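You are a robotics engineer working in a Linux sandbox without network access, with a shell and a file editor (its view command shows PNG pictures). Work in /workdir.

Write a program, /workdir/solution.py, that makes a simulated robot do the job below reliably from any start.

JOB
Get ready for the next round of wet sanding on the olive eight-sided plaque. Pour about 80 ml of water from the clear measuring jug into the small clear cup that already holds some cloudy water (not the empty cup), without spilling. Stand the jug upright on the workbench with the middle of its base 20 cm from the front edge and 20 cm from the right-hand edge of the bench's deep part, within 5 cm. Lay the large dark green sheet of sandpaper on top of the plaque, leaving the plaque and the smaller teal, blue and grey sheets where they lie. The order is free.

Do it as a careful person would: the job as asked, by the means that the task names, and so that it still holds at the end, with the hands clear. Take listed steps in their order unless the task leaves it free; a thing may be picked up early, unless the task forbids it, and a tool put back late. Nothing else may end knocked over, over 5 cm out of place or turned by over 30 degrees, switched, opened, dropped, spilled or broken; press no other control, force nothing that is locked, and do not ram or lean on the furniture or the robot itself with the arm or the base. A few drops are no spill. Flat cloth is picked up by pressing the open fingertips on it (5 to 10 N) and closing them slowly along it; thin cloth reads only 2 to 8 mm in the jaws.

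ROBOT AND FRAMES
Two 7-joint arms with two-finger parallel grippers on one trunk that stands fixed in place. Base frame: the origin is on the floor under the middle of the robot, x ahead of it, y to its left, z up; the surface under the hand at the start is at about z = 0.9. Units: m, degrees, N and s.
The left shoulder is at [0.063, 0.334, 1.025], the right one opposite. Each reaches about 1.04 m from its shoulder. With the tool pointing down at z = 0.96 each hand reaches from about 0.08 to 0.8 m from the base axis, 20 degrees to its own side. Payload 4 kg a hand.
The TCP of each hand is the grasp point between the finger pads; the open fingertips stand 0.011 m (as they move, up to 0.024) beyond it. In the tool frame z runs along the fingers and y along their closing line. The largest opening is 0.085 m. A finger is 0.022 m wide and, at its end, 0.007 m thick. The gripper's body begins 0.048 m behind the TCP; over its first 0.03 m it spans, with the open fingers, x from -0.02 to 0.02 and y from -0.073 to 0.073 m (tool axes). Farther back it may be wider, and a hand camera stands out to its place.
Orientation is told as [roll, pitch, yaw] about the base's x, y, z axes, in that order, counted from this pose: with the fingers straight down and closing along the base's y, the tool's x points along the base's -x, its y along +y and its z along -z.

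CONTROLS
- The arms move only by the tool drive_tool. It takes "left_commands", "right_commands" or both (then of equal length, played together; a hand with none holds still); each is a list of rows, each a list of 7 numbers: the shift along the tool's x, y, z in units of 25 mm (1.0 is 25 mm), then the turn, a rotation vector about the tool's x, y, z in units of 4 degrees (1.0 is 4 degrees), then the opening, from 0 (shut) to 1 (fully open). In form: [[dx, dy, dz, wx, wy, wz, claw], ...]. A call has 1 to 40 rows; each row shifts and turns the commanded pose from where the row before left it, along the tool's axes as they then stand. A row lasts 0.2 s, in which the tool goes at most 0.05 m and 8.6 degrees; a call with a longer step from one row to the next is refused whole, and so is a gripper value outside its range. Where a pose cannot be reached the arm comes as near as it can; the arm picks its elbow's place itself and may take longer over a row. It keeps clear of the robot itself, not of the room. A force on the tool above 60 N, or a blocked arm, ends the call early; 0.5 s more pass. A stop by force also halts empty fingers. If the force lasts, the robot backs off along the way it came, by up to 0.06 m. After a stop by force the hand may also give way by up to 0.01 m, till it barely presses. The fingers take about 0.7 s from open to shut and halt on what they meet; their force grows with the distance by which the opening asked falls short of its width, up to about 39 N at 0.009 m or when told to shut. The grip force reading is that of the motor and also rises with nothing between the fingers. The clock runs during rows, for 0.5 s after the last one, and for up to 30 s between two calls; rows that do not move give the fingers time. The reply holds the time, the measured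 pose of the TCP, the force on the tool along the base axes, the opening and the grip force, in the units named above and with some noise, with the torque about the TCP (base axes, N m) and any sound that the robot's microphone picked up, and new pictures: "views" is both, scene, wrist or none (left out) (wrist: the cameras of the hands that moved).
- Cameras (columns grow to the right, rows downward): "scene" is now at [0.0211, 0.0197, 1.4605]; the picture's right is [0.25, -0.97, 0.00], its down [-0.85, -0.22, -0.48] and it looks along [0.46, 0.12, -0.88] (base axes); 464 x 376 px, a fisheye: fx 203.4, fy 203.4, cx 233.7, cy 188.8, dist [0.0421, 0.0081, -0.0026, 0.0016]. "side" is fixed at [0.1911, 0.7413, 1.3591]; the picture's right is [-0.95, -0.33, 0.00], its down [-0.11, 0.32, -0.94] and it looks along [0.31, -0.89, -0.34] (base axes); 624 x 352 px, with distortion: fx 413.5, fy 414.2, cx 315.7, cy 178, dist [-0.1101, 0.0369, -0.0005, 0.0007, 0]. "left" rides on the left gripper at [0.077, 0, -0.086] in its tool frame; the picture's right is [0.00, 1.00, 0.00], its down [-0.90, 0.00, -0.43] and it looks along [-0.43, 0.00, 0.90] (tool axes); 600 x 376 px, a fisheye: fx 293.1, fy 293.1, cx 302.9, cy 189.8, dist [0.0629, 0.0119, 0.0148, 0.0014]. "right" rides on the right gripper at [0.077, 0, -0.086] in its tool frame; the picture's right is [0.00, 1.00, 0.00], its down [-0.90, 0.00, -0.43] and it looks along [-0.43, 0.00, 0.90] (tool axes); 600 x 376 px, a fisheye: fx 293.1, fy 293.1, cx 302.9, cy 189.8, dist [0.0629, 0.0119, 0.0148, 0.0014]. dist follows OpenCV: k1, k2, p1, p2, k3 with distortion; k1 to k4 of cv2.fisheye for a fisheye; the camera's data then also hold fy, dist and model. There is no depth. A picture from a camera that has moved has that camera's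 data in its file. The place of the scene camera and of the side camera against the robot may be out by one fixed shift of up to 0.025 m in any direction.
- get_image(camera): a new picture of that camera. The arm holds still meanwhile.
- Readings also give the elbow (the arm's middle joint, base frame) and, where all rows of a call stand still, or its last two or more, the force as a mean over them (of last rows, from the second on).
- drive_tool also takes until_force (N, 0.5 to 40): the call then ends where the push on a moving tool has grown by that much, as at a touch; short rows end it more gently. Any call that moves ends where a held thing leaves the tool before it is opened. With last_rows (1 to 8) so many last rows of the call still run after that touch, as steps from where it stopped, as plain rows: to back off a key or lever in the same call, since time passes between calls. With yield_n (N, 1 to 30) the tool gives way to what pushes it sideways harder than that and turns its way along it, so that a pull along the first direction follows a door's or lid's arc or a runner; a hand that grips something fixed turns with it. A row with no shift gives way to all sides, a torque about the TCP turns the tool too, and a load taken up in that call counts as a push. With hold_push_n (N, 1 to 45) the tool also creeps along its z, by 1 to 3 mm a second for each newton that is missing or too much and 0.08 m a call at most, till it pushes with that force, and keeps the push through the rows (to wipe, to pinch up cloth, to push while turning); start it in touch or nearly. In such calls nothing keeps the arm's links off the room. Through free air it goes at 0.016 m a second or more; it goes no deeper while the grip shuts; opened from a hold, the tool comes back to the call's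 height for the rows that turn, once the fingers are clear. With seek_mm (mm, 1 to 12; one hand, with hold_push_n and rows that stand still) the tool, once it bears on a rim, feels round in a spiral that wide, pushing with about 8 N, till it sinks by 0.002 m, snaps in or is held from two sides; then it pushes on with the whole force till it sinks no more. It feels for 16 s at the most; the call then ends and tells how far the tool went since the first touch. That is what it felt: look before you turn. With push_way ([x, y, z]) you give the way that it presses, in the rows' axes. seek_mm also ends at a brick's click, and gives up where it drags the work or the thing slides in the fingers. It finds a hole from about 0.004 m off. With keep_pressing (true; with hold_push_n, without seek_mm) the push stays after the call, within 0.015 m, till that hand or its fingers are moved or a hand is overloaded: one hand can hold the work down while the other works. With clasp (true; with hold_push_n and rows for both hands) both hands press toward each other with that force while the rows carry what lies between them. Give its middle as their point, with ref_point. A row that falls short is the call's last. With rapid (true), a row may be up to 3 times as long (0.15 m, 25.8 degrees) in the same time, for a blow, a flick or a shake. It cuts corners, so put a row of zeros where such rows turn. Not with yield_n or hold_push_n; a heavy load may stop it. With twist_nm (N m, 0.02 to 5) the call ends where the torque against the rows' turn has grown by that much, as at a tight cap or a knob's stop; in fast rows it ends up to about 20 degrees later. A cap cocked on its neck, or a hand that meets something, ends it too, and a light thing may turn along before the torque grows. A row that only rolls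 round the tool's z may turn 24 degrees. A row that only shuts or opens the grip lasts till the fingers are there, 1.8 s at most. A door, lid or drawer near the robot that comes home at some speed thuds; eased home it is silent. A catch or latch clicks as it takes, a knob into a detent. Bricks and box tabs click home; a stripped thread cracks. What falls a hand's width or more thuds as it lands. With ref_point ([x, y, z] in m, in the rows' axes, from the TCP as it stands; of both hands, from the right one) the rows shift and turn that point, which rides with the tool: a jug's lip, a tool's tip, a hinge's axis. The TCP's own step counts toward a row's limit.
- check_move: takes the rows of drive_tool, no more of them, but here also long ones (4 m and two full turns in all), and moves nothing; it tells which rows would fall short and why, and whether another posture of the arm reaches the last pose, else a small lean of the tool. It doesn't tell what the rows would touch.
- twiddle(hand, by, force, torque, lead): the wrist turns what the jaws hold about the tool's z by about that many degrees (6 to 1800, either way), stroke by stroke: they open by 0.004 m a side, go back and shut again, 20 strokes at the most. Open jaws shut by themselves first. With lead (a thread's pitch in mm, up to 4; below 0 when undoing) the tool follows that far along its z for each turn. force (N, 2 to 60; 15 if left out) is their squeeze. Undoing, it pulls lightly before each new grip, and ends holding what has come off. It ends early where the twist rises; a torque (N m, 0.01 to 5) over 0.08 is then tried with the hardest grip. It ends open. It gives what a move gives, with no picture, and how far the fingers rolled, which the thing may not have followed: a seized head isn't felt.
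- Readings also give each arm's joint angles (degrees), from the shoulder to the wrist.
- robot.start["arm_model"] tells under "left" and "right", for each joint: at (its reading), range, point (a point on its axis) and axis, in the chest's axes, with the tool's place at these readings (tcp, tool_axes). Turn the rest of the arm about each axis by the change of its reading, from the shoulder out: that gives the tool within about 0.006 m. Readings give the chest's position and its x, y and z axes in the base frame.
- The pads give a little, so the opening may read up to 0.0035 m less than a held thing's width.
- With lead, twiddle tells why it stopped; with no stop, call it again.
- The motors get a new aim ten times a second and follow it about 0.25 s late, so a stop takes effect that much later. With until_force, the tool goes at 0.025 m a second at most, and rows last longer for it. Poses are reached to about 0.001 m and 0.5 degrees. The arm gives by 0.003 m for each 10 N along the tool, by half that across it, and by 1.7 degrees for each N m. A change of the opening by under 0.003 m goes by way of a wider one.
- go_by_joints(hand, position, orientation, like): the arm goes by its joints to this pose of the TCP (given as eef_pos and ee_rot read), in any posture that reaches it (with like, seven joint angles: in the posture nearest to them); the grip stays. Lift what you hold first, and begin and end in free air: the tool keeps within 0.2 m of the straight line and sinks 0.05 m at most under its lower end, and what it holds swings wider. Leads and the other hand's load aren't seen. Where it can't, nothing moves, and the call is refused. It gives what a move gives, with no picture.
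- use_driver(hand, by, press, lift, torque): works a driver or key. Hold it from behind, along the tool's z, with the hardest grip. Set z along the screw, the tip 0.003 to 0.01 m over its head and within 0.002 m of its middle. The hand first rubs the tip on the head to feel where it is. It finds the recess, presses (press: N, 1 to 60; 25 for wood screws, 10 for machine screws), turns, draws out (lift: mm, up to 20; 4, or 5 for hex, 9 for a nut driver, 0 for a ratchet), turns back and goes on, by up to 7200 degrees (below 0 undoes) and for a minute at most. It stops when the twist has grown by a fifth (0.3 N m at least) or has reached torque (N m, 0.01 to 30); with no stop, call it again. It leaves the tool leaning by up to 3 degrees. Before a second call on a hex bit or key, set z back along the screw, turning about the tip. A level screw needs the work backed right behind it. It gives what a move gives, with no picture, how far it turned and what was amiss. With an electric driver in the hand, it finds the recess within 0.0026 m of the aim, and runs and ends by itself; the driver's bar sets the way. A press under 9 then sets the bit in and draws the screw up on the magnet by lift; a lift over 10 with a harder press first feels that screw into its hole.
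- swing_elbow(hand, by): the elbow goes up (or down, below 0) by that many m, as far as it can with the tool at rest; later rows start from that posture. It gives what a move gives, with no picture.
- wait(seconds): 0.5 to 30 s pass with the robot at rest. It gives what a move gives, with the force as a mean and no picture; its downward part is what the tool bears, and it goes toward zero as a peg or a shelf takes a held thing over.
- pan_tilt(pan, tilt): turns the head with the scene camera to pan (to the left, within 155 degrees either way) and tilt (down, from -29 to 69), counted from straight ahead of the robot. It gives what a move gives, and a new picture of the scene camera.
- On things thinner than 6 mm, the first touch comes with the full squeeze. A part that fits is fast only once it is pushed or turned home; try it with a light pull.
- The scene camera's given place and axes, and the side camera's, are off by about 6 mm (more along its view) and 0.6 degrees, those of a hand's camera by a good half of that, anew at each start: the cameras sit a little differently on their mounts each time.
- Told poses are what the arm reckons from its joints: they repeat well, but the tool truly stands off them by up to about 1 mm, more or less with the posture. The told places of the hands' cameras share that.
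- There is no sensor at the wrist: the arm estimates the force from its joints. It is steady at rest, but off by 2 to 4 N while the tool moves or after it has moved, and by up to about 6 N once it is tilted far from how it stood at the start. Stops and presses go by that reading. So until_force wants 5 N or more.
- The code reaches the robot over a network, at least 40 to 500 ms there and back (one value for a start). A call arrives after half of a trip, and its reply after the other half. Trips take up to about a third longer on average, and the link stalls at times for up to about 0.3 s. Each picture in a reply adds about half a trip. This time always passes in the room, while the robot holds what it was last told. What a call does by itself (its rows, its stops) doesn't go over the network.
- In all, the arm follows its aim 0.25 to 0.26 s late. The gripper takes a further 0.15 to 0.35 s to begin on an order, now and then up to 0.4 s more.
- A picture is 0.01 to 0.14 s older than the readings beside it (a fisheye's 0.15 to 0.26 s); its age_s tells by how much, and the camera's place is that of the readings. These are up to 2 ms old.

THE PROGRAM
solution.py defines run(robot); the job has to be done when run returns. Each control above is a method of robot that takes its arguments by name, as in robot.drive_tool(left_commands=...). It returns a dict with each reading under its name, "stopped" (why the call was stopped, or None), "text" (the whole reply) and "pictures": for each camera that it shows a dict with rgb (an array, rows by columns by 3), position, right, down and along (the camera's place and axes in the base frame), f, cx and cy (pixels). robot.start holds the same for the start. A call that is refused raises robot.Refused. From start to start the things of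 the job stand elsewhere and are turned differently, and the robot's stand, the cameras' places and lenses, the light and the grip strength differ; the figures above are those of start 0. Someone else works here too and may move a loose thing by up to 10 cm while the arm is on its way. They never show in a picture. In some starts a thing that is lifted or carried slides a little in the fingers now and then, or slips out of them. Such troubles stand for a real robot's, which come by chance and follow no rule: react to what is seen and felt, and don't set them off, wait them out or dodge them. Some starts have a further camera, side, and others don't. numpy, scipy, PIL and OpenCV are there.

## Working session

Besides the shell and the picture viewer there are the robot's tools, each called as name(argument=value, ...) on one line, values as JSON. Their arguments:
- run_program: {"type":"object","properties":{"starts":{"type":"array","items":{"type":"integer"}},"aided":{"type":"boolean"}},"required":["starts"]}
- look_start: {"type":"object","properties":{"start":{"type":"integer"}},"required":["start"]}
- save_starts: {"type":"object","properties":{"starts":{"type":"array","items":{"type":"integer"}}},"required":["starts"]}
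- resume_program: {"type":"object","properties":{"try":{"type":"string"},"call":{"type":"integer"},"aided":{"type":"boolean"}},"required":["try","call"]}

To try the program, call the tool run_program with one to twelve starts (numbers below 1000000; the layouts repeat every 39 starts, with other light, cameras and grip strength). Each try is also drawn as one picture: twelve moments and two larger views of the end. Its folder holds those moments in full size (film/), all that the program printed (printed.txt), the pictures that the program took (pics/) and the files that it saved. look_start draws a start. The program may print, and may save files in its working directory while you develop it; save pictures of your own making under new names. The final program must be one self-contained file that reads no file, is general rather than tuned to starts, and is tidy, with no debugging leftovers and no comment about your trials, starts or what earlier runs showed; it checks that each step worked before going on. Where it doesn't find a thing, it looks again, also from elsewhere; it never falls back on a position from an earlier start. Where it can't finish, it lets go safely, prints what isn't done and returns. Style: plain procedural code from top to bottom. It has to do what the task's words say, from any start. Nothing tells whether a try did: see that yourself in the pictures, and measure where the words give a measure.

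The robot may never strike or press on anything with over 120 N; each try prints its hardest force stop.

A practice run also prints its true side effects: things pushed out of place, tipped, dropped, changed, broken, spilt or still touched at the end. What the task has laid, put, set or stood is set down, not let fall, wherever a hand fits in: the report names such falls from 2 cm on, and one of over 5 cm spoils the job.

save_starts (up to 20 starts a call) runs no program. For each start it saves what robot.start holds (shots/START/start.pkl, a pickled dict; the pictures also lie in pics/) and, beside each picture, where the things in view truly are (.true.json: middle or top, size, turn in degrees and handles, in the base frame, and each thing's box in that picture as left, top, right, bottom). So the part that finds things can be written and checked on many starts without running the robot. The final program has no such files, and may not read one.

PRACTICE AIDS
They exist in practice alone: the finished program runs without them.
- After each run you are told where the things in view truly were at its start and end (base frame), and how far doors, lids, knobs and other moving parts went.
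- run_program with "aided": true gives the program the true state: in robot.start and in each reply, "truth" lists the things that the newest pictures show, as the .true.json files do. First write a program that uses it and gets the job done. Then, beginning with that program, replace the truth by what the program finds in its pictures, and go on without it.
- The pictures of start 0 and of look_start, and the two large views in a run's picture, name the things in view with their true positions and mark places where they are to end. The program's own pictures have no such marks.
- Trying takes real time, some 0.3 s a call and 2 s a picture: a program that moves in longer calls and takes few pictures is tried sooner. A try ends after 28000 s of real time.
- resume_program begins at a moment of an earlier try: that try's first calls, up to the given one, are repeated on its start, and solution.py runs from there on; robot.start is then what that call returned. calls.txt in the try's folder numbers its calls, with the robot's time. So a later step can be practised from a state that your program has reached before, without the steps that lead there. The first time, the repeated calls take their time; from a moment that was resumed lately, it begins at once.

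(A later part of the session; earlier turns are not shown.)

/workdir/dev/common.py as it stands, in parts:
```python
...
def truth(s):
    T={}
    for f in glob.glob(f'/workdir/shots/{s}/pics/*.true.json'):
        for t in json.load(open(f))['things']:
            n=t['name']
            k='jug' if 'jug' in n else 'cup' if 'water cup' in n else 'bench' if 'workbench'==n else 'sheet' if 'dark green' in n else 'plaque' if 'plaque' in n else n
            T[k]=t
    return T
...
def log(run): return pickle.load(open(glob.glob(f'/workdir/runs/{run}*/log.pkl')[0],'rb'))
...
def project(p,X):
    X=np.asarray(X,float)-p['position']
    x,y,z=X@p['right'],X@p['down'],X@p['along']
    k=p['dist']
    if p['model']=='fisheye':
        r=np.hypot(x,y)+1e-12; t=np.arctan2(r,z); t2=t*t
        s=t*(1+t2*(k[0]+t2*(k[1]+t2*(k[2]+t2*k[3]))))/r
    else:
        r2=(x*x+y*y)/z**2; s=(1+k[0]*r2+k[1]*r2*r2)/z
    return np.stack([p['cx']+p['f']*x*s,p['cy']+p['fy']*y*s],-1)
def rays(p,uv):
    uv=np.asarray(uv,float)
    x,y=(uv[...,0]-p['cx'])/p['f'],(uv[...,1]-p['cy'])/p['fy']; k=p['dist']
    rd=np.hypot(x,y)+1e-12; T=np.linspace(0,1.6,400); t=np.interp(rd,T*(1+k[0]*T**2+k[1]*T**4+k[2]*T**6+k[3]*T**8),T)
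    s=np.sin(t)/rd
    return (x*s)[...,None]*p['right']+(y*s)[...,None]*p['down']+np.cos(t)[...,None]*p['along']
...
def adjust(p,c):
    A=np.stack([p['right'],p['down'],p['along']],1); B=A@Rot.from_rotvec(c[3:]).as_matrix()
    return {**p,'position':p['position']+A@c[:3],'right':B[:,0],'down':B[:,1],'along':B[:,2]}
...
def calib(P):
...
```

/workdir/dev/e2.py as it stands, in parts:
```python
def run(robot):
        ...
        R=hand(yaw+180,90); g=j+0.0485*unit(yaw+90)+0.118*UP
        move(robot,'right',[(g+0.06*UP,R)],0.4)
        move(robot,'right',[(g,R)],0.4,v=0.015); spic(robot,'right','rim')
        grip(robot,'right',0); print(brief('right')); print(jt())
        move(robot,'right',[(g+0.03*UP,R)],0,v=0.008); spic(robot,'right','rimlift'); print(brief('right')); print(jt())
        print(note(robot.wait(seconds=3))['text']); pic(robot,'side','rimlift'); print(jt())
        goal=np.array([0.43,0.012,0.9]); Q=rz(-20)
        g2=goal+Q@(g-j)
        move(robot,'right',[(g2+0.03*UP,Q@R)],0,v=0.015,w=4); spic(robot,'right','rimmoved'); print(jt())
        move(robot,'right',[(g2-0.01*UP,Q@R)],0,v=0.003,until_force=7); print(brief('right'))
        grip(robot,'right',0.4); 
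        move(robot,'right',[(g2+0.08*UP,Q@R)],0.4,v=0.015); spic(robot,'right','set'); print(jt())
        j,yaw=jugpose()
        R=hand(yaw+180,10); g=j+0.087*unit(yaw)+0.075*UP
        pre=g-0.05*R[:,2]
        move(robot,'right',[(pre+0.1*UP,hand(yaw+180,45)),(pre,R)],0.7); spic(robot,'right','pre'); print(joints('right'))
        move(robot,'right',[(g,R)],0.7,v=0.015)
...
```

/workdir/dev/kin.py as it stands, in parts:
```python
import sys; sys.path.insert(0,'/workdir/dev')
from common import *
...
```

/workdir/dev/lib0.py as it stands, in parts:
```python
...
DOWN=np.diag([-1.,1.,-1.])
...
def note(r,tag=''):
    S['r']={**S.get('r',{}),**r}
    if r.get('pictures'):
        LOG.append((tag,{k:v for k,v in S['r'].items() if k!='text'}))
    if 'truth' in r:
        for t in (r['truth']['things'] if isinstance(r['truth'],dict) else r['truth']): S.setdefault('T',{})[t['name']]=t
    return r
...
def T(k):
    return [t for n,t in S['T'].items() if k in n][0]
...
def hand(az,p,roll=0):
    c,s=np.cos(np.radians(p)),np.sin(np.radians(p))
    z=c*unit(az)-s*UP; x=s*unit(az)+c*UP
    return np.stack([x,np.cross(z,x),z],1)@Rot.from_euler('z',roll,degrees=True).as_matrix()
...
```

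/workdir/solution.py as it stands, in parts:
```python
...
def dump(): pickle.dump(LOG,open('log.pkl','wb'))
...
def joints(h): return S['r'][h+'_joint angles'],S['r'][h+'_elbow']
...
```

```bash
cd /workdir; cat > /tmp/t.py <<'E'
import sys; sys.path.insert(0,'/workdir/dev')
from kin import *
from scipy.optimize import minimize
from scipy.ndimage import map_coordinates
np.set_printoptions(precision=4,suppress=True,linewidth=170)
L4=log('004'); L5=log('005')
R5=[(t,r['pictures']['right']) for t,r in L5 if 'right' in r['pictures']]
R4=[(t,r['pictures']['right']) for t,r in L4 if 'right' in r['pictures']]
c=calib([p for t,p in R5 if t in('start','R','jug','rim','rimmoved','set','pre','pend')])
c=calib([p for t,p in R5 if t in('start','R','jug')])
c=calib([p for t,p in R5 if t in('start','R','jug','rim','rimmoved','set','pre','pend')]+[p for t,p in R4[1:17]])
def circ(x,y,z,r,n=120):
    a=np.linspace(0,2*np.pi,n,endpoint=False); return np.stack([x+r*np.cos(a),y+r*np.sin(a),0.9+z+0*a],1)
def edge(p,f,C,ridge=False):
    uv=project(p,C); t=np.roll(uv,-1,0)-np.roll(uv,1,0); n=np.stack([t[:,1],-t[:,0]],1); n/=np.linalg.norm(n,axis=1)[:,None]
    n*=np.sign(((uv-uv.mean(0))*n).sum())
    s=lambda d: map_coordinates(f,(uv+d*n).T[::-1],order=3,mode='nearest',prefilter=False)
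    return np.tanh((s(2.5)+s(-2.5)-2*s(0) if ridge else s(1)-s(-1))/0.06).mean()
def feat(p):
    f=np.log(p['rgb'].astype(np.float32)+4); return f[...,0]-f[...,2]
def fit(P,x0,ridge=False,F=None):
    F=F or [feat(p) for p in P]
    best=None
    for k in range(6):
        x=np.array(x0)+np.random.randn(4)*0.001
        r=minimize(lambda x:-sum(edge(p,f,circ(*x),ridge) for p,f in zip(P,F)),x,method='Nelder-Mead',options=dict(initial_simplex=np.vstack([x,x+0.002*np.eye(4)]),xatol=2e-5))
        if best is None or r.fun<best.fun: best=r
    print(best.x,-best.fun/len(P)); return best.x
J=[adjust(p,c) for t,p in R4 if t.startswith('jug')]
C=[adjust(p,c) for t,p in R4 if t.startswith('cup') or t=='sheet0_64.5']
print('jug water'); w=fit(J,[0.355,-0.027,0.068,0.044])
print('jug rim'); fit(J,[0.355,-0.027,0.125,0.05])
print('cup rim'); a=fit(C,[0.754,-0.068,0.07,0.038],True)
print('cup water'); b=fit(C,[0.754,-0.068,0.025,0.028],F=[-np.log(p['rgb'][...,2].astype(np.float32)+4)/3 for p in C])
LL=[(t,r['pictures']['left']) for t,r in L5 if 'left' in r['pictures']]
cl=calib([p for t,p in LL[:4]]+[L4[1][1]['pictures']['left']])
pl=adjust(dict(LL)['p52'],cl); pr=adjust(dict(R5)['pend'],c)
def tri(ps,uvs):
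    A=0;b=0
    for p,uv in zip(ps,uvs):
        d=rays(p,uv); M=np.eye(3)-np.outer(d,d); A=A+M; b=b+M@p['position']
    return np.linalg.solve(A,b)
lip=tri([pl,pr],[(240+232/3,60+268/3),(299,62)]); r=dict(L5)['pend']
from lib0 import DOWN
R=Rot.from_euler('xyz',r['right_ee_rot'],degrees=True).as_matrix()@DOWN
print('lip',lip,hand(0,10)@R.T@(lip-r['right_eef_pos'])+[-0.087,0,0.075])
ims=[]
for p,Cs in ((C[3],[circ(*a),circ(*b),circ(a[0],a[1],0,0.025)]),(adjust(dict(LL)['after'],cl),[circ(*a),circ(a[0],a[1],0.038,0.031),circ(a[0],a[1],0,0.025)]),(J[6],[circ(*w),circ(w[0],w[1],0,0.04),circ(w[0],w[1],0.125,0.05)])):
    uv=np.vstack([project(p,x[::3]) for x in Cs]); m=((uv.min(0)+uv.max(0))/2).astype(int)-90
    im=cv2.resize(p['rgb'][m[1]:m[1]+180,m[0]:m[0]+180,::-1],None,fx=3,fy=3,interpolation=cv2.INTER_CUBIC)
    for x in uv: cv2.circle(im,tuple(((x-m+0.5)*3-0.5).round().astype(int)),1,(0,0,255),-1)
    ims.append(im)
cv2.imwrite('/tmp/a.png',np.hstack(ims))
E
python3 /tmp/t.py
```

```text
calib n 1110 med 3.48 0.32 [ 3.5 -5.5  2.9] [0.25 0.01 0.26]
calib n 53 med 2.15 0.33 [-0.3 -1.3  4.9] [0.26 0.12 0.03]
calib n 5872 med 3.67 0.69 [ 3.2 -5.2  3.4] [0.26 0.06 0.35]
jug water
[ 0.3565 -0.0277  0.0676  0.0442] 0.8966488838195801
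jug rim
[ 0.3565 -0.0273  0.1244  0.0504] 0.2641752362251282
cup rim
[ 0.7563 -0.0697  0.0691  0.0403] 0.43920063972473145
cup water
[ 0.7554 -0.0702  0.0256  0.0306] 0.6301244099934896
calib n 358 med 0.18 0.18 [ 2.5 -0.4 -9.8] [-0.4  -0.19  0.16]
lip [ 0.7453 -0.0758  0.9914] [ 0.0583 -0.0015  0.1273]
```

View /tmp/a.png

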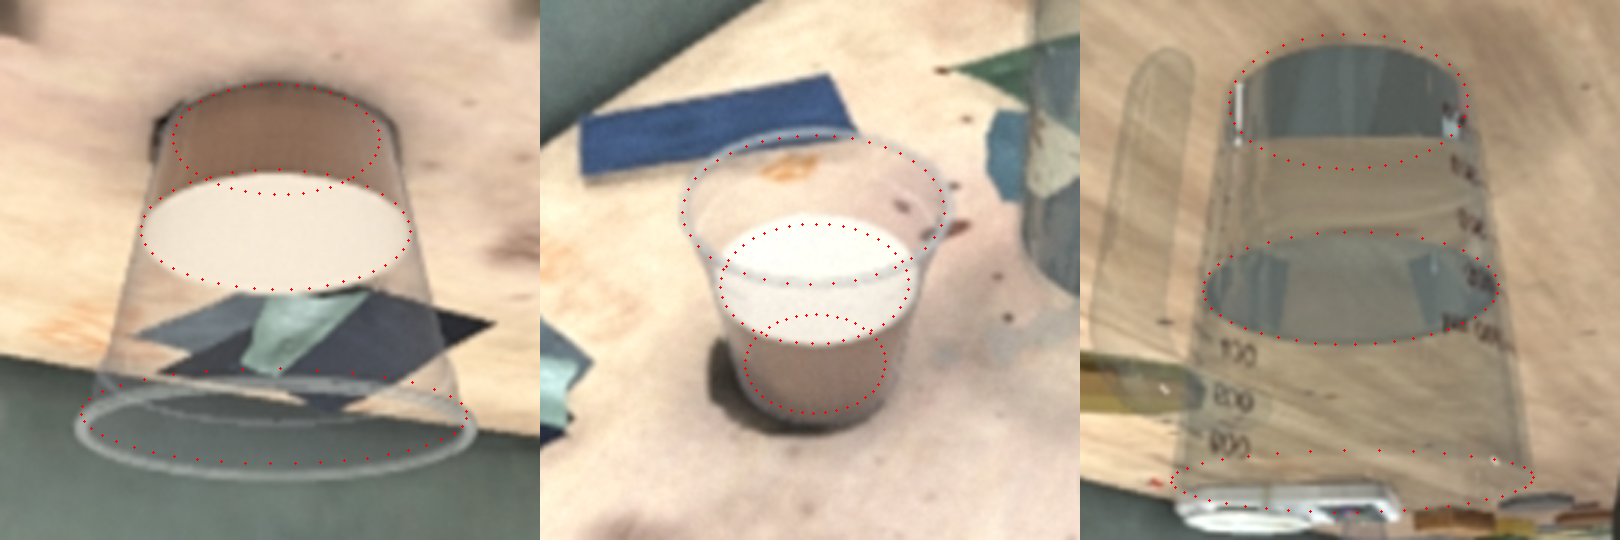

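```bash
cd /workdir; cat > dev/p0_head.py <<'E'
"""Pour 80 ml from the jug into the cloudy cup, stand the jug on its spot, lay the green sheet on the plaque."""
import cv2
import numpy as np
from scipy.ndimage import map_coordinates
from scipy.optimize import least_squares, minimize
from scipy.spatial.transform import Rotation

BENCH_Z = 0.9
UP = np.array([0.0, 0.0, 1.0])
HANDS = ("left", "right")
OTHER = {"left": "right", "right": "left"}

# The robot (m, tool frame where it applies).
SHOULDER = {"left": np.array([0.063, 0.334, 1.025]), "right": np.array([0.063, -0.334, 1.025])}
UPPER_ARM, FOREARM, WRIST_TO_TCP = 0.421, 0.314, 0.31
CAMERA_AT = np.array([0.077, 0.0, -0.086])
CAMERA_DIP = 25.5

# The things (m).
JUG_HEIGHT, JUG_RIM, JUG_FOOT = 0.125, 0.05, 0.04
JUG_LIP, JUG_HANDLE = 0.06, 0.082
CUP_HEIGHT, CUP_RIM = 0.07, 0.038

readings = {}
claw = {}
E
cat > dev/p1_motion.py <<'E'


# ---------------------------------------------------------------- geometry

def level(azimuth):
    """The level unit vector with this azimuth."""
    return np.array([np.cos(np.radians(azimuth)), np.sin(np.radians(azimuth)), 0.0])


def azimuth_of(vector):
    return np.degrees(np.arctan2(vector[1], vector[0]))


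def wrap(angle):
    return (angle + 180.0) % 360.0 - 180.0


def apart(a, b):
    """The level distance between two points."""
    return np.hypot(a[0] - b[0], a[1] - b[1])


def turn(axis, angle):
    return Rotation.from_rotvec(np.radians(angle) * np.asarray(axis)).as_matrix()


def pointing(azimuth, pitch):
    """Tool axes with the fingers along an azimuth, pitched down, and the camera on the upper side."""
    c, s = np.cos(np.radians(pitch)), np.sin(np.radians(pitch))
    x, z = s * level(azimuth) + c * UP, c * level(azimuth) - s * UP
    return np.stack([x, np.cross(z, x), z], axis=1)


def shifted(pose, by):
    return pose[0] + by, pose[1]


def drawn_back(pose, distance):
    return shifted(pose, -distance * pose[1][:, 2])


def reachable(hand, pose):
    """Whether the arm takes this pose with its elbow up and some room left in its joints."""
    arm = pose[0] - WRIST_TO_TCP * pose[1][:, 2] - SHOULDER[hand]
    length = np.linalg.norm(arm)
    if not 0.28 < length < 0.715:
        return False
    slope = np.arcsin(arm[2] / length) - np.arccos((length**2 + FOREARM**2 - UPPER_ARM**2) / (2 * length * FOREARM))
    forearm = np.cos(slope) * level(azimuth_of(arm)) + np.sin(slope) * UP
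    return forearm @ pose[1][:, 2] > np.cos(np.radians(108))


def steepest(hand, point, azimuth=None):
    """The reachable pose at a point in which the fingers point down the most."""
    if azimuth is None:
        azimuth = azimuth_of(point - SHOULDER[hand])
    for pitch in range(90, 10, -3):
        if reachable(hand, (point, pointing(azimuth, pitch))):
            return point, pointing(azimuth, pitch)
    raise RuntimeError(f"the {hand} hand cannot reach {np.round(point, 2)}")


def viewing(hand, target, distance, elevation, azimuth=None):
    """A pose whose camera looks at the target, from as near that elevation as the arm reaches."""
    if azimuth is None:
        azimuth = azimuth_of(target - SHOULDER[hand])
    for step in range(20):
        dip = max(elevation - 3 * step, min(elevation, 45))
        axes = pointing(azimuth, dip - CAMERA_DIP)
        camera = target - (distance + 0.006 * step) * pointing(azimuth, dip)[:, 2]
        if reachable(hand, (camera - axes @ CAMERA_AT, axes)):
            return camera - axes @ CAMERA_AT, axes
    raise RuntimeError(f"the {hand} camera cannot get a view of {np.round(target, 2)}")


def twist(hand, pose):
    """How far the wrist is rolled from having the camera on the arm's outer side."""
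    return wrap(azimuth_of(pose[1][:, 1]) + 90 - azimuth_of(pose[0] - SHOULDER[hand]))


# ---------------------------------------------------------------- moving

def note(reply):
    readings.update(reply)
    return reply


def pose_of(hand):
    axes = Rotation.from_euler("xyz", readings[hand + "_ee_rot"], degrees=True).as_matrix()
    return np.array(readings[hand + "_eef_pos"]), axes @ np.diag([-1.0, 1.0, -1.0])


def rows_through(hand, start, poses, step, swing):
    """Rows that lead through the poses, each of at most `step` m and `swing` degrees."""
    rows, (point, axes) = [], start
    for to_point, to_axes in poses:
        rotation = Rotation.from_matrix(axes.T @ to_axes).as_rotvec(degrees=True)
        count = int(max(np.linalg.norm(to_point - point) / step, np.linalg.norm(rotation) / swing)) + 1
        for _ in range(count):
            shift = axes.T @ (to_point - point) / count
            rows.append(np.r_[shift / 0.025, rotation / count / 4, claw[hand]].tolist())
            axes = axes @ Rotation.from_rotvec(rotation / count, degrees=True).as_matrix()
        point = to_point
    return rows


def move(robot, hand, poses, step=0.04, swing=7.0, **options):
    """Drive through the poses. Tells whether the hand got to the last one; only a guarded move may stop short."""
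    rows = rows_through(hand, pose_of(hand), poses, step, swing)
    for first in range(0, len(rows), 40):
        if note(robot.drive_tool(**{hand + "_commands": rows[first:first + 40]}, **options))["stopped"]:
            return False
    return np.linalg.norm(pose_of(hand)[0] - poses[-1][0]) < 0.012


def raise_elbow(robot, hand):
    """Bring the elbow back above the line from shoulder to wrist, away from walls and bench."""
    wrist = drawn_back(pose_of(hand), WRIST_TO_TCP)[0]
    sideways = level(azimuth_of(wrist - SHOULDER[hand]) + 90)
    if abs((readings[hand + "_elbow"] - SHOULDER[hand]) @ sideways) > 0.08:
        try:
            note(robot.swing_elbow(hand=hand, by=0.2))
        except robot.Refused as refusal:
            print("The elbow stays where it is:", refusal)


def travel(robot, hand, pose):
    """Take the empty hand to a pose, above everything that stands on the bench."""
    for _ in range(2):
        here = pose_of(hand)
        way = [shifted(end, max(BENCH_Z + 0.19 - end[0][2], 0) * UP) for end in (here, pose)]
        if abs(twist(hand, here) - twist(hand, pose)) > 120:
            middle = (way[0][0] + way[1][0]) / 2
            way.insert(1, (middle, pointing(azimuth_of(middle - SHOULDER[hand]), 70)))
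        arrived = move(robot, hand, way + [pose])
        raise_elbow(robot, hand)
        if arrived:
            return
    raise RuntimeError(f"the {hand} hand did not get to {np.round(pose[0], 2)}")


def park(robot, hand):
    azimuth = 35 if hand == "left" else -8
    pose = SHOULDER[hand] + 0.42 * level(azimuth) + 0.16 * UP, pointing(azimuth, 65)
    if np.linalg.norm(pose_of(hand)[0] - pose[0]) > 0.02:
        travel(robot, hand, pose)


def set_claw(robot, hand, opening, rows=1, **options):
    steps = np.linspace(claw[hand], opening, rows + 1)[1:]
    claw[hand] = opening
    note(robot.drive_tool(**{hand + "_commands": [[0, 0, 0, 0, 0, 0, float(s)] for s in steps]}, **options))
    return readings[hand + "_width"]
E
cat > dev/shim.py <<'E'


# ---- dev shim
import pickle as _pk, time as _tm
_LOG=[]; _T={}; _TAG=['']
def _rec(name,kw,r):
    for t in r.get('truth',[]): _T[t['name']]=t
    _LOG.append((_TAG[0] if r.get('pictures') else '',{**{k:v for k,v in readings.items() if k not in('pictures','text','arm_model')},**r,'call':name,'kw':kw,'pictures':r.get('pictures') or {},'cpu':_tm.process_time()}))
    if r.get('stopped'): print('   STOP',r.get('time_s'),r['stopped'][:110])
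class _Spy:
    def __init__(s,robot): s.r=robot; s.start=robot.start; s.Refused=robot.Refused
    def __getattr__(s,name):
        def f(**kw):
            if name=='get_image':
                import inspect
                _TAG[0]='/'.join([x.function for x in inspect.stack(0)[1:4] if x.function not in('look','run','_run')][::-1])+_TAG[-1]*(len(_TAG)>1)
            r=getattr(s.r,name)(**kw); _rec(name,kw,r); return r
        return f
def _tr(k): return [t for n,t in _T.items() if k in n][0]
_run=run
def run(robot):
    _TAG[0]='start'; _rec('start',{},robot.start)
    try: _run(_Spy(robot))
    finally: _pk.dump(_LOG,open('log.pkl','wb'))
E
cat > dev/a1.py <<'E'


def look(robot,*cams,tag=''):
    _TAG[1:]=[':'+tag]
    note(robot.wait(seconds=0.5))
    return [robot.get_image(camera=c)['pictures'][c] for c in cams]
def t_jug():
    t=_tr('jug'); p=np.array(t['centre'])-0.014*level(t['yaw']); p[2]=0.9; return p,t['yaw']
def t_xy(k):
    p=np.array(_tr(k)['centre']); p[2]=0.9; return p
def say(*a): print(readings['time_s'],*a)
def sj(tag): t=_tr('jug'); say(tag,t['centre'],t['yaw'],t['tilt'],t['foot_top_z'],readings['left_width'],readings['right_width'])
def ss(tag):
    t=_tr('dark green'); say(tag,t['centre'],t['top_z'],t['lies_open'],readings['left_width'],readings['right_width'],[(n[:6],x['centre'][:2]) for n,x in _T.items() if 'slate' in n or 'teal' in n or 'plaque' in n])

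def plan_rim_grip(jug, handle, spot):
    """The best way to take the jug by its rim and stand it on the spot with the handle to the right."""
    plans = []
    for hand in HANDS:
        for side in (-120, -105, -90, -75, -60, -45, 45, 60, 75, 90, 105, 120):
            outward = level(handle + side)
            point = jug + (JUG_RIM - 0.0015) * outward + (JUG_HEIGHT - 0.007) * UP
            taper = turn(np.cross(UP, outward), 4.5)
            for across in (-90, 90):
                grips = [(point, taper @ pointing(handle + side + across, pitch)) for pitch in range(90, 54, -5)]
                grips = [g for g in grips if reachable(hand, g) and reachable(hand, shifted(g, 0.08 * UP))]
                if not grips or abs(twist(hand, grips[0])) > 130:
                    continue
                grip = grips[0]
                for angle in wrap(-85 - handle) + np.arange(-360, 361, 20):
                    end = spot + turn(UP, angle) @ (point - jug), turn(UP, angle) @ grip[1]
                    sweep = azimuth_of(end[0] - SHOULDER[hand]) - azimuth_of(point - SHOULDER[hand])
                    end_twist = twist(hand, grip) + angle - sweep
                    if abs(end_twist) < 135 and reachable(hand, end) and reachable(hand, shifted(end, 0.08 * UP)):
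                        cost = (5 * abs(wrap(handle + angle + 85)) + 2 * np.degrees(np.arccos(-grip[1][2, 2]))
                                + 0.3 * max(abs(twist(hand, grip)), abs(end_twist)) + 0.3 * abs(abs(side) - 85))
                        plans.append((cost, hand, grip, end, angle))
    if not plans:
        raise RuntimeError("no hand reaches the jug's rim")
    return min(plans, key=lambda plan: plan[0])[1:]

def pinch(robot,hand,s,keep,W):
    pose=steepest(hand,s+0.06*UP); R=pose[1]
    tip=R@np.array([-0.011*(R[2,2]>-0.99),0,0.022])
    g=(s-tip,R)
    claw[hand]=W
    travel(robot,hand,steepest(hand,s+0.19*UP-0.03*level(azimuth_of(s-SHOULDER[hand]))))
    move(robot,hand,[shifted(g,0.04*UP)]); look(robot,hand,tag='prepinch'); ss('pre')
    move(robot,hand,[shifted(g,0.012*UP)])
    move(robot,hand,[shifted(g,-0.006*UP)],step=0.002,until_force=6); say('touch',pose_of(hand)[0]-g[0],readings[hand+'_force'],R[2,2])
    n=12; rows=[[0,keep*W*0.085/2/n/0.025,0,0,0,0,float(x)] for x in np.linspace(W,0,n+1)[1:]]; claw[hand]=0
    note(robot.drive_tool(**{hand+'_commands':rows},hold_push_n=6,push_way=(R.T@-UP).tolist())); say('closed',pose_of(hand)[0]-g[0],readings[hand+'_force'])
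    look(robot,hand,tag='pinched'); ss('pinched')
    move(robot,hand,[shifted(pose_of(hand),0.05*UP)],step=0.008); look(robot,hand,tag='lifted'); ss('lifted')
    move(robot,hand,[steepest(hand,pose_of(hand)[0]*[1,1,0]+(0.9+0.22)*UP)],step=0.025)
def lay(robot,hand,s,W):
    move(robot,hand,[steepest(hand,s*[1,1,0]+(0.9+0.22)*UP)],step=0.03,swing=5); raise_elbow(robot,hand)
    R=steepest(hand,s+0.07*UP)[1]; tip=R@np.array([-0.011*(R[2,2]>-0.99),0,0.024]); g=(s-tip,R)
    move(robot,hand,[shifted(g,0.05*UP)],step=0.025); look(robot,*HANDS,tag='over'); ss('over')
    move(robot,hand,[shifted(g,0.01*UP)],step=0.008)
    move(robot,hand,[shifted(g,-0.005*UP)],step=0.002,until_force=5); say('touch',pose_of(hand)[0]-g[0],readings[hand+'_force'],R[2,2])
    set_claw(robot,hand,W+0.05,rows=10); say(readings[hand+'_force'])
    move(robot,hand,[shifted(g,0.04*UP)],step=0.01); claw[hand]=1
    travel(robot,hand,viewing(hand,s,0.3,85)); look(robot,hand,tag='laid'); ss('laid')

def run(robot):
    note(robot.start); claw.update(left=1.0,right=1.0)
    for h,t in (('left',[0.45,0.24,0.9]),('right',[0.42,-0.14,0.9])):
        travel(robot,h,viewing(h,np.array(t),0.38,85))
    look(robot,*HANDS,tag='s1')
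    for h,t in (('left',[0.75,0.16,0.9]),('right',[0.75,-0.18,0.9])):
        travel(robot,h,viewing(h,np.array(t),0.35,65))
    look(robot,*HANDS,tag='s2')
    b=_tr('workbench')['top']; spot=np.array([b[0]-0.16,b[1]-0.6475+0.2,0.9])
    for k in range(4):
        jug,handle=t_jug()
        hand='right' if apart(jug,spot)<0.03 else min(HANDS,key=lambda h:apart(jug,SHOULDER[h]))
        park(robot,OTHER[hand]); claw[hand]=1
        travel(robot,hand,viewing(hand,jug+0.07*UP,0.25,90)); look(robot,hand,tag='top'); sj('top')
        jug,handle=t_jug()
        if apart(jug,spot)<0.03 and abs(wrap(handle+85))<12: break
        h,grip,end,angle=plan_rim_grip(jug,handle,spot); say(h,angle,twist(h,grip),grip[1][2,2])
        park(robot,OTHER[h]); claw[h]=0.5
        travel(robot,h,shifted(grip,0.07*UP)); look(robot,h,tag='prerim'); sj('prerim')
        if apart(t_jug()[0],jug)>0.005: continue
        move(robot,h,[grip],step=0.012)
        set_claw(robot,h,0,rows=1)
        move(robot,h,[shifted(grip,0.035*UP)],step=0.007); look(robot,h,tag='rimlift'); sj('rimlift')
        way=[(jug+(spot-jug)*min(1,s*1.5)+turn(UP,angle*s)@(grip[0]-jug)+0.035*UP,turn(UP,angle*s)@grip[1]) for s in np.linspace(0,1,9)[1:]]
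        move(robot,h,way,step=0.015,swing=5); look(robot,h,tag='rimmoved'); sj('rimmoved')
        move(robot,h,[shifted(end,-0.001*UP)],step=0.004,until_force=8)
        set_claw(robot,h,0.4,rows=3)
        move(robot,h,[shifted(end,0.075*UP)],step=0.02)
    cup=t_xy('water cup')
    travel(robot,'right',viewing('right',cup+0.03*UP,0.28,70)); look(robot,'right',tag='cuptop')
    cup=t_xy('water cup'); d=apart(cup,SHOULDER['right'])
    claw['left']=1
    P=np.interp(d,[0.65,0.88],[25,4]); az=azimuth_of(cup-SHOULDER['right'])+np.interp(d,[0.6,0.88],[45,15])
    R=pointing(handle+180,P); grip=(jug+0.087*level(handle)+0.075*UP,R); claw['right']=0.8
    travel(robot,'right',shifted(drawn_back(grip,0.045),0.1*UP)); say(readings['right_joint angles'],readings['right_elbow'])
    travel(robot,'left',viewing('left',cup+0.05*UP,0.27,40,az-105)); look(robot,'left',tag='obs')
    move(robot,'right',[drawn_back(grip,0.045)],step=0.025); look(robot,'right',tag='prehandle'); sj('prehandle')
    move(robot,'right',[grip],step=0.012); set_claw(robot,'right',0)
    move(robot,'right',[shifted(grip,0.04*UP)],step=0.007); look(robot,'right',tag='held'); sj('held'); say(readings['right_joint angles'],readings['right_elbow'])
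    lip=R.T@(jug-JUG_LIP*level(handle)+JUG_HEIGHT*UP-grip[0])
    def at(t,h,f): Q=pointing(az,P+t); return cup+f*level(az)+h*UP-Q@lip,Q
    move(robot,'right',[at(20,0.155,-0.05)],step=0.015,swing=3); look(robot,*HANDS,tag='near'); sj('near')
    cup=t_xy('water cup')
    move(robot,'right',[at(32,0.13,-0.01),at(42,0.112,0.004)],step=0.008,swing=2); note(robot.wait(seconds=1)); look(robot,*HANDS,tag='p42'); sj('p42'); say(readings['right_joint angles'],readings['right_elbow'])
    for T in (53,56):
        rows=rows_through('right',pose_of('right'),[at(46,0.102,0.004),at(T,0.1,0.004)]+[at(T,0.1,0.004)]*7+[at(46,0.102,0.004),at(42,0.112,0.004)],0.04,4.1)
        note(robot.drive_tool(right_commands=rows)); note(robot.wait(seconds=1)); look(robot,*HANDS,tag=f'poured{T}'); sj('poured')
    move(robot,'right',[at(32,0.13,-0.01),at(20,0.155,-0.05),shifted(grip,0.04*UP)],step=0.015,swing=3); look(robot,*HANDS,tag='back'); sj('back')
    move(robot,'right',[shifted(grip,-0.001*UP)],step=0.004,until_force=8)
    set_claw(robot,'right',0.7,rows=3)
    move(robot,'right',[drawn_back(grip,0.045)],step=0.02); say(readings['right_joint angles'],readings['right_elbow'])
    park(robot,'left'); claw['right']=1
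    travel(robot,'right',viewing('right',jug+0.07*UP,0.25,90)); look(robot,'right',tag='stood'); sj('stood')
    s=t_xy('dark green'); W=0.5
    travel(robot,'right',viewing('right',s,0.3,80)); look(robot,'right',tag='sheet'); ss('sheet')
    pinch(robot,'right',t_xy('dark green'),-1,W)
    lay(robot,'right',spot+[-0.04,0.2,0],W)
    travel(robot,'right',viewing('right',t_xy('plaque'),0.5,40))
    travel(robot,'left',viewing('left',t_xy('plaque'),0.3,80)); look(robot,*HANDS,tag='plaque')
    pinch(robot,'left',t_xy('dark green'),0,W)
    lay(robot,'left',t_xy('plaque')+0.014*UP,W)
E
cat dev/p0_head.py dev/p1_motion.py dev/a1.py dev/shim.py > solution.py
cat > /tmp/t.py <<'E'
import sys; sys.path.insert(0,'/workdir/dev'); sys.path.insert(0,'/workdir')
from common import truth
from solution import *
import time
for s in range(39):
    T=truth(s); t=T['jug']; p=np.array(t['centre'])-0.014*level(t['yaw']); p[2]=0.9; b=T['bench']['top']; spot=np.array([b[0]-0.16,b[1]-0.4475,0.9])
    t0=time.time(); h,g,e,a=plan_rim_grip(p,t['yaw'],spot)
    print(s,h,round(a),'left',round(wrap(t['yaw']+a+85)),'tw',round(twist(h,g)),round(twist(h,e)),'lean',round(np.degrees(np.arccos(-g[1][2,2]))),round(time.time()-t0,1),end=' | ')
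E
python3 /tmp/t.py
```

```text
0 left -3 left 0 tw 5 -8 lean 5 0.1 | 1 left 59 left 0 tw -78 7 lean 5 0.1 | 2 right 162 left 0 tw -88 64 lean 5 0.1 | 3 left -76 left 0 tw 35 -28 lean 5 0.0 | 4 right 114 left 0 tw -62 64 lean 5 0.1 | 5 left -157 left 0 tw 72 -62 lean 5 0.1 | 6 left -146 left 0 tw 80 -62 lean 5 0.1 | 7 right 108 left 0 tw -54 44 lean 5 0.0 | 8 right 105 left 0 tw -41 52 lean 5 0.1 | 9 left -34 left 0 tw -4 -24 lean 5 0.1 | 10 right 49 left 0 tw -5 32 lean 5 0.1 | 11 right 164 left 0 tw -96 73 lean 5 0.1 | 12 left -79 left 0 tw 20 -32 lean 5 0.0 | 13 left -74 left 0 tw 18 -44 lean 5 0.0 | 14 right 49 left 0 tw 3 41 lean 5 0.1 | 15 left -26 left 0 tw -2 -28 lean 7 0.1 | 16 left -13 left 0 tw -21 -8 lean 5 0.1 | 17 left -161 left 0 tw 84 -65 lean 5 0.1 | 18 left -21 left 0 tw -4 -8 lean 5 0.1 | 19 left -113 left 0 tw 40 -48 lean 5 0.1 | 20 right 93 left 0 tw -40 48 lean 5 0.1 | 21 left -43 left 0 tw 1 -24 lean 5 0.1 | 22 left -47 left 0 tw 34 -24 lean 5 0.1 | 23 right 85 left 0 tw -38 41 lean 5 0.1 | 24 right 96 left 0 tw -56 52 lean 5 0.1 | 25 left 153 left 0 tw -47 111 lean 5 0.0 | 26 right 100 left 0 tw -57 55 lean 5 0.1 | 27 right 182 left 0 tw -102 64 lean 5 0.1 | 28 left -121 left 0 tw 72 -65 lean 5 0.1 | 29 left -5 left 0 tw -20 -12 lean 25 0.0 | 30 left -5 left 0 tw -4 -24 lean 5 0.1 | 31 right 69 left 0 tw -31 48 lean 5 0.1 | 32 right -51 left 0 tw -6 -74 lean 5 0.0 | 33 right 8 left 0 tw 56 56 lean 5 0.0 | 34 left 27 left 0 tw -39 -2 lean 5 0.1 | 35 left -143 left 0 tw 65 -55 lean 5 0.0 | 36 left -52 left 0 tw 7 -24 lean 5 0.0 | 37 left 31 left 0 tw -48 -2 lean 20 0.0 | 38 left -172 left 0 tw 86 -75 lean 5 0.1 | 
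```

```bash
cd /workdir; python3 - <<'E'
s=open('dev/p1_motion.py').read()
s=s.replace("""        if abs(twist(hand, here) - twist(hand, pose)) > 120:
            middle = (way[0][0] + way[1][0]) / 2
            way.insert(1, (middle, pointing(azimuth_of(middle - SHOULDER[hand]), 70)))
""","""        twists = twist(hand, here), twist(hand, pose)
        if np.ptp(twists) > 120:
            middle = (way[0][0] + way[1][0]) / 2
            way.insert(1, (middle, pointing(azimuth_of(middle - SHOULDER[hand]) + np.mean(twists), 90)))
""")
open('dev/p1_motion.py','w').write(s)
E
cat dev/p0_head.py dev/p1_motion.py dev/a1.py dev/shim.py > solution.py
```

```text
(no output)
```

run_program(starts=[30,32,37], aided=true)

```text
start 30: the program crashed; ended at 203 s after 106 calls; force stops 0; side effects: none; picture: runs/006_start30/film.png
truly, at the start (base frame, m): measuring jug middle [0.35, -0.097, 0.962], turned -80.0 degrees; clear plastic water cup middle [0.602, -0.14, 0.936], turned -122.0 degrees; workbench top [0.59, 0.462, 0.9], turned -90.0 degrees; dark green eight-hundred-grit sandpaper middle [0.719, -0.347, 0.902], its own corners [[0.703, -0.264, 0.905], [0.641, -0.375, 0.904], [0.735, -0.424, 0.9], [0.801, -0.313, 0.9]], 100% lying open; green resin and wood plaque middle [0.677, 0.062, 0.907], turned -160.0 degrees
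truly, at the end (base frame, m): measuring jug middle [0.422, -0.022, 0.962], turned -26.0 degrees; clear plastic water cup middle [0.602, -0.14, 0.936], turned -122.0 degrees; workbench top [0.59, 0.462, 0.9], turned -90.0 degrees; dark green eight-hundred-grit sandpaper middle [0.72, -0.343, 0.901], its own corners [[0.704, -0.261, 0.905], [0.642, -0.371, 0.904], [0.735, -0.421, 0.9], [0.801, -0.31, 0.9]], 100% lying open; green resin and wood plaque middle [0.677, 0.062, 0.907], turned -160.0 degrees; blue scale tare button middle [0.701, 0.588, 0.929], slid to -0.0 (shut 0.0, open 0.002); pink scale power button middle [0.71, 0.614, 0.929], slid to -0.0 (shut 0.0, open 0.002); blue six-sided coaster middle [0.565, 0.83, 0.905], turned -75.0 degrees
truly, parts that move: blue scale tare button slides from 0 (shut) to 2 (open) mm: -0 at the start, -0 to -0 on the way, -0 at the end; pink scale power button slides from 0 (shut) to 2 (open) mm: -0 at the start, -0 to -0 on the way, -0 at the end
 0.0847 0.0
109.3 p42 [0.433, -0.077, 0.975] -52.0 17 [0.89, 1.061] 0.0847 0.0
109.3 [27.7, 21.1, 48.9, 86.3, -39.2, 79.3, 91.0] [0.202, -0.2639, 1.416]
116.5 poured [0.433, -0.077, 0.975] -52.0 17 [0.89, 1.061] 0.0847 0.0
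124.2 poured [0.433, -0.077, 0.975] -52.0 17 [0.89, 1.06] 0.0847 0.0
132.6 back [0.414, -0.033, 0.974] -42.0 15 [0.89, 1.058] 0.0847 0.0
144.8 [10.3, 33.7, 27.5, 113.5, -70.8, 90.4, 150.0] [0.2931, -0.294, 1.3729]
155.0 stood [0.422, -0.022, 0.962] -26.0 0 [0.9, 1.025] 0.0847 0.0851
160.1 sheet [0.719, -0.347, 0.902] 0.905 1.0 0.0847 0.0851 [('green ', [0.677, 0.062]), ('dark s', [0.684, -0.251]), ('worn t', [0.711, -0.249])]
165.8 pre [0.719, -0.347, 0.902] 0.905 1.0 0.0847 0.0428 [('green ', [0.677, 0.062]), ('dark s', [0.684, -0.251]), ('worn t', [0.711, -0.249])]
   STOP 169.7 stopped in row 8 (right hand): the force on the tool changed by as much as was asked; the commanded pose now l
169.7 touch [-0.0003  0.0005  0.0012] [0.8, -1.3, 2.2] -1.0
172.8 closed [0.0005 0.0201 0.0028] [0.0, -4.5, 5.5]
174.1 pinched [0.72, -0.344, 0.901] 0.904 1.0 0.0847 0.0 [('green ', [0.677, 0.062]), ('dark s', [0.684, -0.251]), ('worn t', [0.711, -0.248])]
178.0 lifted [0.72, -0.343, 0.901] 0.905 1.0 0.0847 0.0 [('green ', [0.677, 0.062]), ('dark s', [0.684, -0.251]), ('worn t', [0.711, -0.248])]
189.0 over [0.72, -0.343, 0.901] 0.905 1.0 0.0847 0.0 [('green ', [0.677, 0.062]), ('dark s', [0.684, -0.251]), ('worn t', [0.711, -0.248])]
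   STOP 194.3 stopped in row 8 (right hand): the force on the tool changed by as much as was asked; the commanded pose now l
194.3 touch [ 0.0002  0.0006 -0.0002] [-0.8, -1.3, 2.1] -1.0
198.3 [0.0, -2.0, 1.5]
Traceback (most recent call last):
  File "solution.py", line 328, in run
    try: _run(_Spy(robot))
         ~~~~^^^^^^^^^^^^^
  File "solution.py", line 301, in run
    lay(robot,'right',spot+[-0.04,0.2,0],W)
    ~~~^^^^^^^^^^^^^^^^^^^^^^^^^^^^^^^^^^^^
  File "solution.py", line 243, in lay
    travel(robot,hand,viewing(hand,s,0.3,85)); look(robot,hand,tag='laid'); ss('laid')
    ~~~~~~^^^^^^^^^^^^^^^^^^^^^^^^^^^^^^^^^^^
  File "solution.py", line 165, in travel
    raise RuntimeError(f"the {hand} hand did not get to {np.round(pose[0], 2)}")
RuntimeError: the right hand did not get to [0.36 0.17 1.09]

start 32: the program crashed; ended at 69 s after 36 calls; force stops 0; side effects: none; picture: runs/006_start32/film.png
truly, at the start (base frame, m): measuring jug middle [0.63, -0.125, 0.962], turned -34.0 degrees; clear plastic water cup middle [0.906, -0.183, 0.936], turned 179.0 degrees; workbench top [0.64, 0.413, 0.9], turned -90.0 degrees; dark green eight-hundred-grit sandpaper middle [0.77, -0.396, 0.902], its own corners [[0.753, -0.314, 0.905], [0.691, -0.424, 0.904], [0.785, -0.474, 0.9], [0.851, -0.363, 0.9]], 100% lying open; green resin and wood plaque middle [0.927, 0.228, 0.907], turned 14.0 degrees
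truly, at the end (base frame, m): measuring jug middle [0.481, -0.05, 0.962], turned -85.0 degrees; clear plastic water cup middle [0.906, -0.183, 0.936], turned 179.0 degrees; workbench top [0.64, 0.413, 0.9], turned -90.0 degrees; dark green eight-hundred-grit sandpaper middle [0.77, -0.396, 0.902], its own corners [[0.753, -0.314, 0.905], [0.691, -0.424, 0.904], [0.785, -0.474, 0.9], [0.851, -0.363, 0.9]], 100% lying open; green resin and wood plaque middle [0.927, 0.228, 0.907], turned 14.0 degrees; dark slate three-twenty-grit sandpaper middle [0.734, -0.301, 0.901], its own corners [[0.688, -0.267, 0.902], [0.709, -0.353, 0.9], [0.782, -0.33, 0.901], [0.758, -0.253, 0.902]], 100% lying open; olive sandpaper scrap middle [0.765, -0.283, 0.901], its own corners [[0.755, -0.256, 0.902], [0.772, -0.312, 0.901], [0.783, -0.298, 0.901], [0.783, -0.298, 0.901]], 100% lying open; worn teal two-forty-grit sandpaper middle [0.761, -0.299, 0.9], its own corners [[0.708, -0.267, 0.9], [0.742, -0.352, 0.9], [0.809, -0.331, 0.9], [0.779, -0.247, 0.9]], 100% lying open; blue six-sided coaster middle [0.615, 0.78, 0.905], turned -75.0 degrees; blue scale tare button middle [0.751, 0.538, 0.929], slid to -0.0 (shut 0.0, open 0.002); pink scale power button middle [0.76, 0.564, 0.929], slid to -0.0 (shut 0.0, open 0.002)
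truly, parts that move: blue scale tare button slides from 0 (shut) to 2 (open) mm: -0 at the start, -0 to -0 on the way, -0 at the end; pink scale power button slides from 0 (shut) to 2 (open) mm: -0 at the start, -0 to -0 on the way, -0 at the end
27.1 top [0.63, -0.125, 0.962] -34.0 0 [0.9, 1.025] 0.0853 0.0853
27.1 right -51.0 -5.682995196335156 -0.996917333733128
31.2 prerim [0.63, -0.125, 0.962] -34.0 0 [0.9, 1.025] 0.0853 0.0423
38.0 rimlift [0.631, -0.127, 0.997] -34.0 0 [0.935, 1.06] 0.0853 0.0052
44.5 rimmoved [0.481, -0.049, 0.997] -85.0 0 [0.934, 1.06] 0.0853 0.0052
56.6 top [0.481, -0.05, 0.962] -85.0 0 [0.9, 1.025] 0.0853 0.0853
68.9 [-19.6, 40.3, -3.3, 98.2, -67.9, 98.5, 140.9] [0.3141, -0.4259, 1.3461]
Traceback (most recent call last):
  File "solution.py", line 328, in run
    try: _run(_Spy(robot))
         ~~~~^^^^^^^^^^^^^
  File "solution.py", line 280, in run
    travel(robot,'left',viewing('left',cup+0.05*UP,0.27,40,az-105)); look(robot,'left',tag='obs')
                        ~~~~~~~^^^^^^^^^^^^^^^^^^^^^^^^^^^^^^^^^^^
  File "solution.py", line 98, in viewing
    raise RuntimeError(f"the {hand} camera cannot get a view of {np.round(target, 2)}")
RuntimeError: the left camera cannot get a view of [ 0.91 -0.18  0.95]

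start 37: the program crashed; ended at 214 s after 107 calls; force stops 0; side effects: spilled 63 ml or g; spilled 8 ml, which were soaked up; something was spilt; picture: runs/006_start37/film.png
truly, at the start (base frame, m): measuring jug middle [0.744, 0.059, 0.962], turned -116.0 degrees; clear plastic water cup middle [0.902, -0.081, 0.936], turned -49.0 degrees; workbench top [0.64, 0.513, 0.9], turned -90.0 degrees; dark green eight-hundred-grit sandpaper middle [0.77, -0.296, 0.902], its own corners [[0.753, -0.214, 0.905], [0.691, -0.324, 0.904], [0.785, -0.374, 0.9], [0.851, -0.263, 0.9]], 100% lying open; green resin and wood plaque middle [0.801, 0.363, 0.907], turned -64.0 degrees
truly, at the end (base frame, m): measuring jug middle [0.594, -0.045, 0.962], turned -111.0 degrees; clear plastic water cup middle [0.919, -0.069, 0.936], turned -46.0 degrees; workbench top [0.64, 0.513, 0.9], turned -90.0 degrees; dark green eight-hundred-grit sandpaper middle [0.77, -0.295, 0.902], its own corners [[0.753, -0.212, 0.906], [0.692, -0.324, 0.904], [0.786, -0.373, 0.901], [0.851, -0.261, 0.9]], 100% lying open; green resin and wood plaque middle [0.801, 0.363, 0.907], turned -64.0 degrees; blue scale tare button middle [0.751, 0.638, 0.929], slid to -0.0 (shut 0.0, open 0.002); pink scale power button middle [0.76, 0.664, 0.929], slid to -0.0 (shut 0.0, open 0.002)
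truly, parts that move: blue scale tare button slides from 0 (shut) to 2 (open) mm: -0 at the start, -0 to -0 on the way, -0 at the end; pink scale power button slides from 0 (shut) to 2 (open) mm: -0 at the start, -0 to -0 on the way, -0 at the end
 poured [0.815, -0.138, 1.015] -149.0 66 [0.922, 1.108] 0.0851 0.0216
135.6 back [0.629, -0.048, 0.993] -116.0 27 [0.901, 1.085] 0.0851 0.0216
   STOP 141.6 stopped in row 20 (right hand): the force on the tool changed by as much as was asked; the commanded pose now 
144.5 [-44.1, 100.3, -110.7, 114.4, -86.4, -34.6, 174.5] [0.348, -0.629, 0.9562]
158.1 stood [0.594, -0.045, 0.962] -111.0 0 [0.9, 1.025] 0.0851 0.0851
165.7 sheet [0.77, -0.296, 0.902] 0.905 1.0 0.0851 0.0851 [('green ', [0.801, 0.363]), ('dark s', [0.734, -0.201]), ('worn t', [0.761, -0.199])]
171.5 pre [0.77, -0.296, 0.902] 0.905 1.0 0.0851 0.0421 [('green ', [0.801, 0.363]), ('dark s', [0.734, -0.201]), ('worn t', [0.761, -0.199])]
   STOP 176.2 stopped in row 10 (right hand): the force on the tool changed by as much as was asked; the commanded pose now 
176.2 touch [8.76853787e-05 1.01601194e-04 1.05007739e-03] [-0.8, -0.6, 1.6] -0.9876883405951378
179.5 closed [-0.00041231  0.0210016   0.00255008] [0.7, -1.7, 7.0]
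180.9 pinched [0.77, -0.295, 0.901] 0.906 1.0 0.0851 0.0 [('green ', [0.801, 0.363]), ('dark s', [0.734, -0.201]), ('worn t', [0.761, -0.199])]
185.0 lifted [0.77, -0.295, 0.902] 0.906 1.0 0.0851 0.0 [('green ', [0.801, 0.363]), ('dark s', [0.734, -0.201]), ('worn t', [0.761, -0.199])]
197.6 over [0.77, -0.295, 0.902] 0.906 1.0 0.0851 0.0 [('green ', [0.801, 0.363]), ('dark s', [0.734, -0.201]), ('worn t', [0.761, -0.199])]
   STOP 204.2 stopped in row 8 (right hand): the force on the tool changed by as much as was asked; the commanded pose now l
204.2 touch [-8.50502456e-05 -2.18932685e-04 -1.25299290e-04] [1.7, -0.9, 2.0] -0.9876883405951378
207.3 [1.0, 0.7, 0.3]
Traceback (most recent call last):
  File "solution.py", line 328, in run
    try: _run(_Spy(robot))
         ~~~~^^^^^^^^^^^^^
  File "solution.py", line 301, in run
    lay(robot,'right',spot+[-0.04,0.2,0],W)
    ~~~^^^^^^^^^^^^^^^^^^^^^^^^^^^^^^^^^^^^
  File "solution.py", line 243, in lay
    travel(robot,hand,viewing(hand,s,0.3,85)); look(robot,hand,tag='laid'); ss('laid')
    ~~~~~~^^^^^^^^^^^^^^^^^^^^^^^^^^^^^^^^^^^
  File "solution.py", line 165, in travel
    raise RuntimeError(f"the {hand} hand did not get to {np.round(pose[0], 2)}")
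RuntimeError: the right hand did not get to [0.41 0.22 1.09]
```

```bash
cd /workdir; ls runs
```

```text
003_start0
004_start0
005_start0
006_start30
006_start32
006_start37
```

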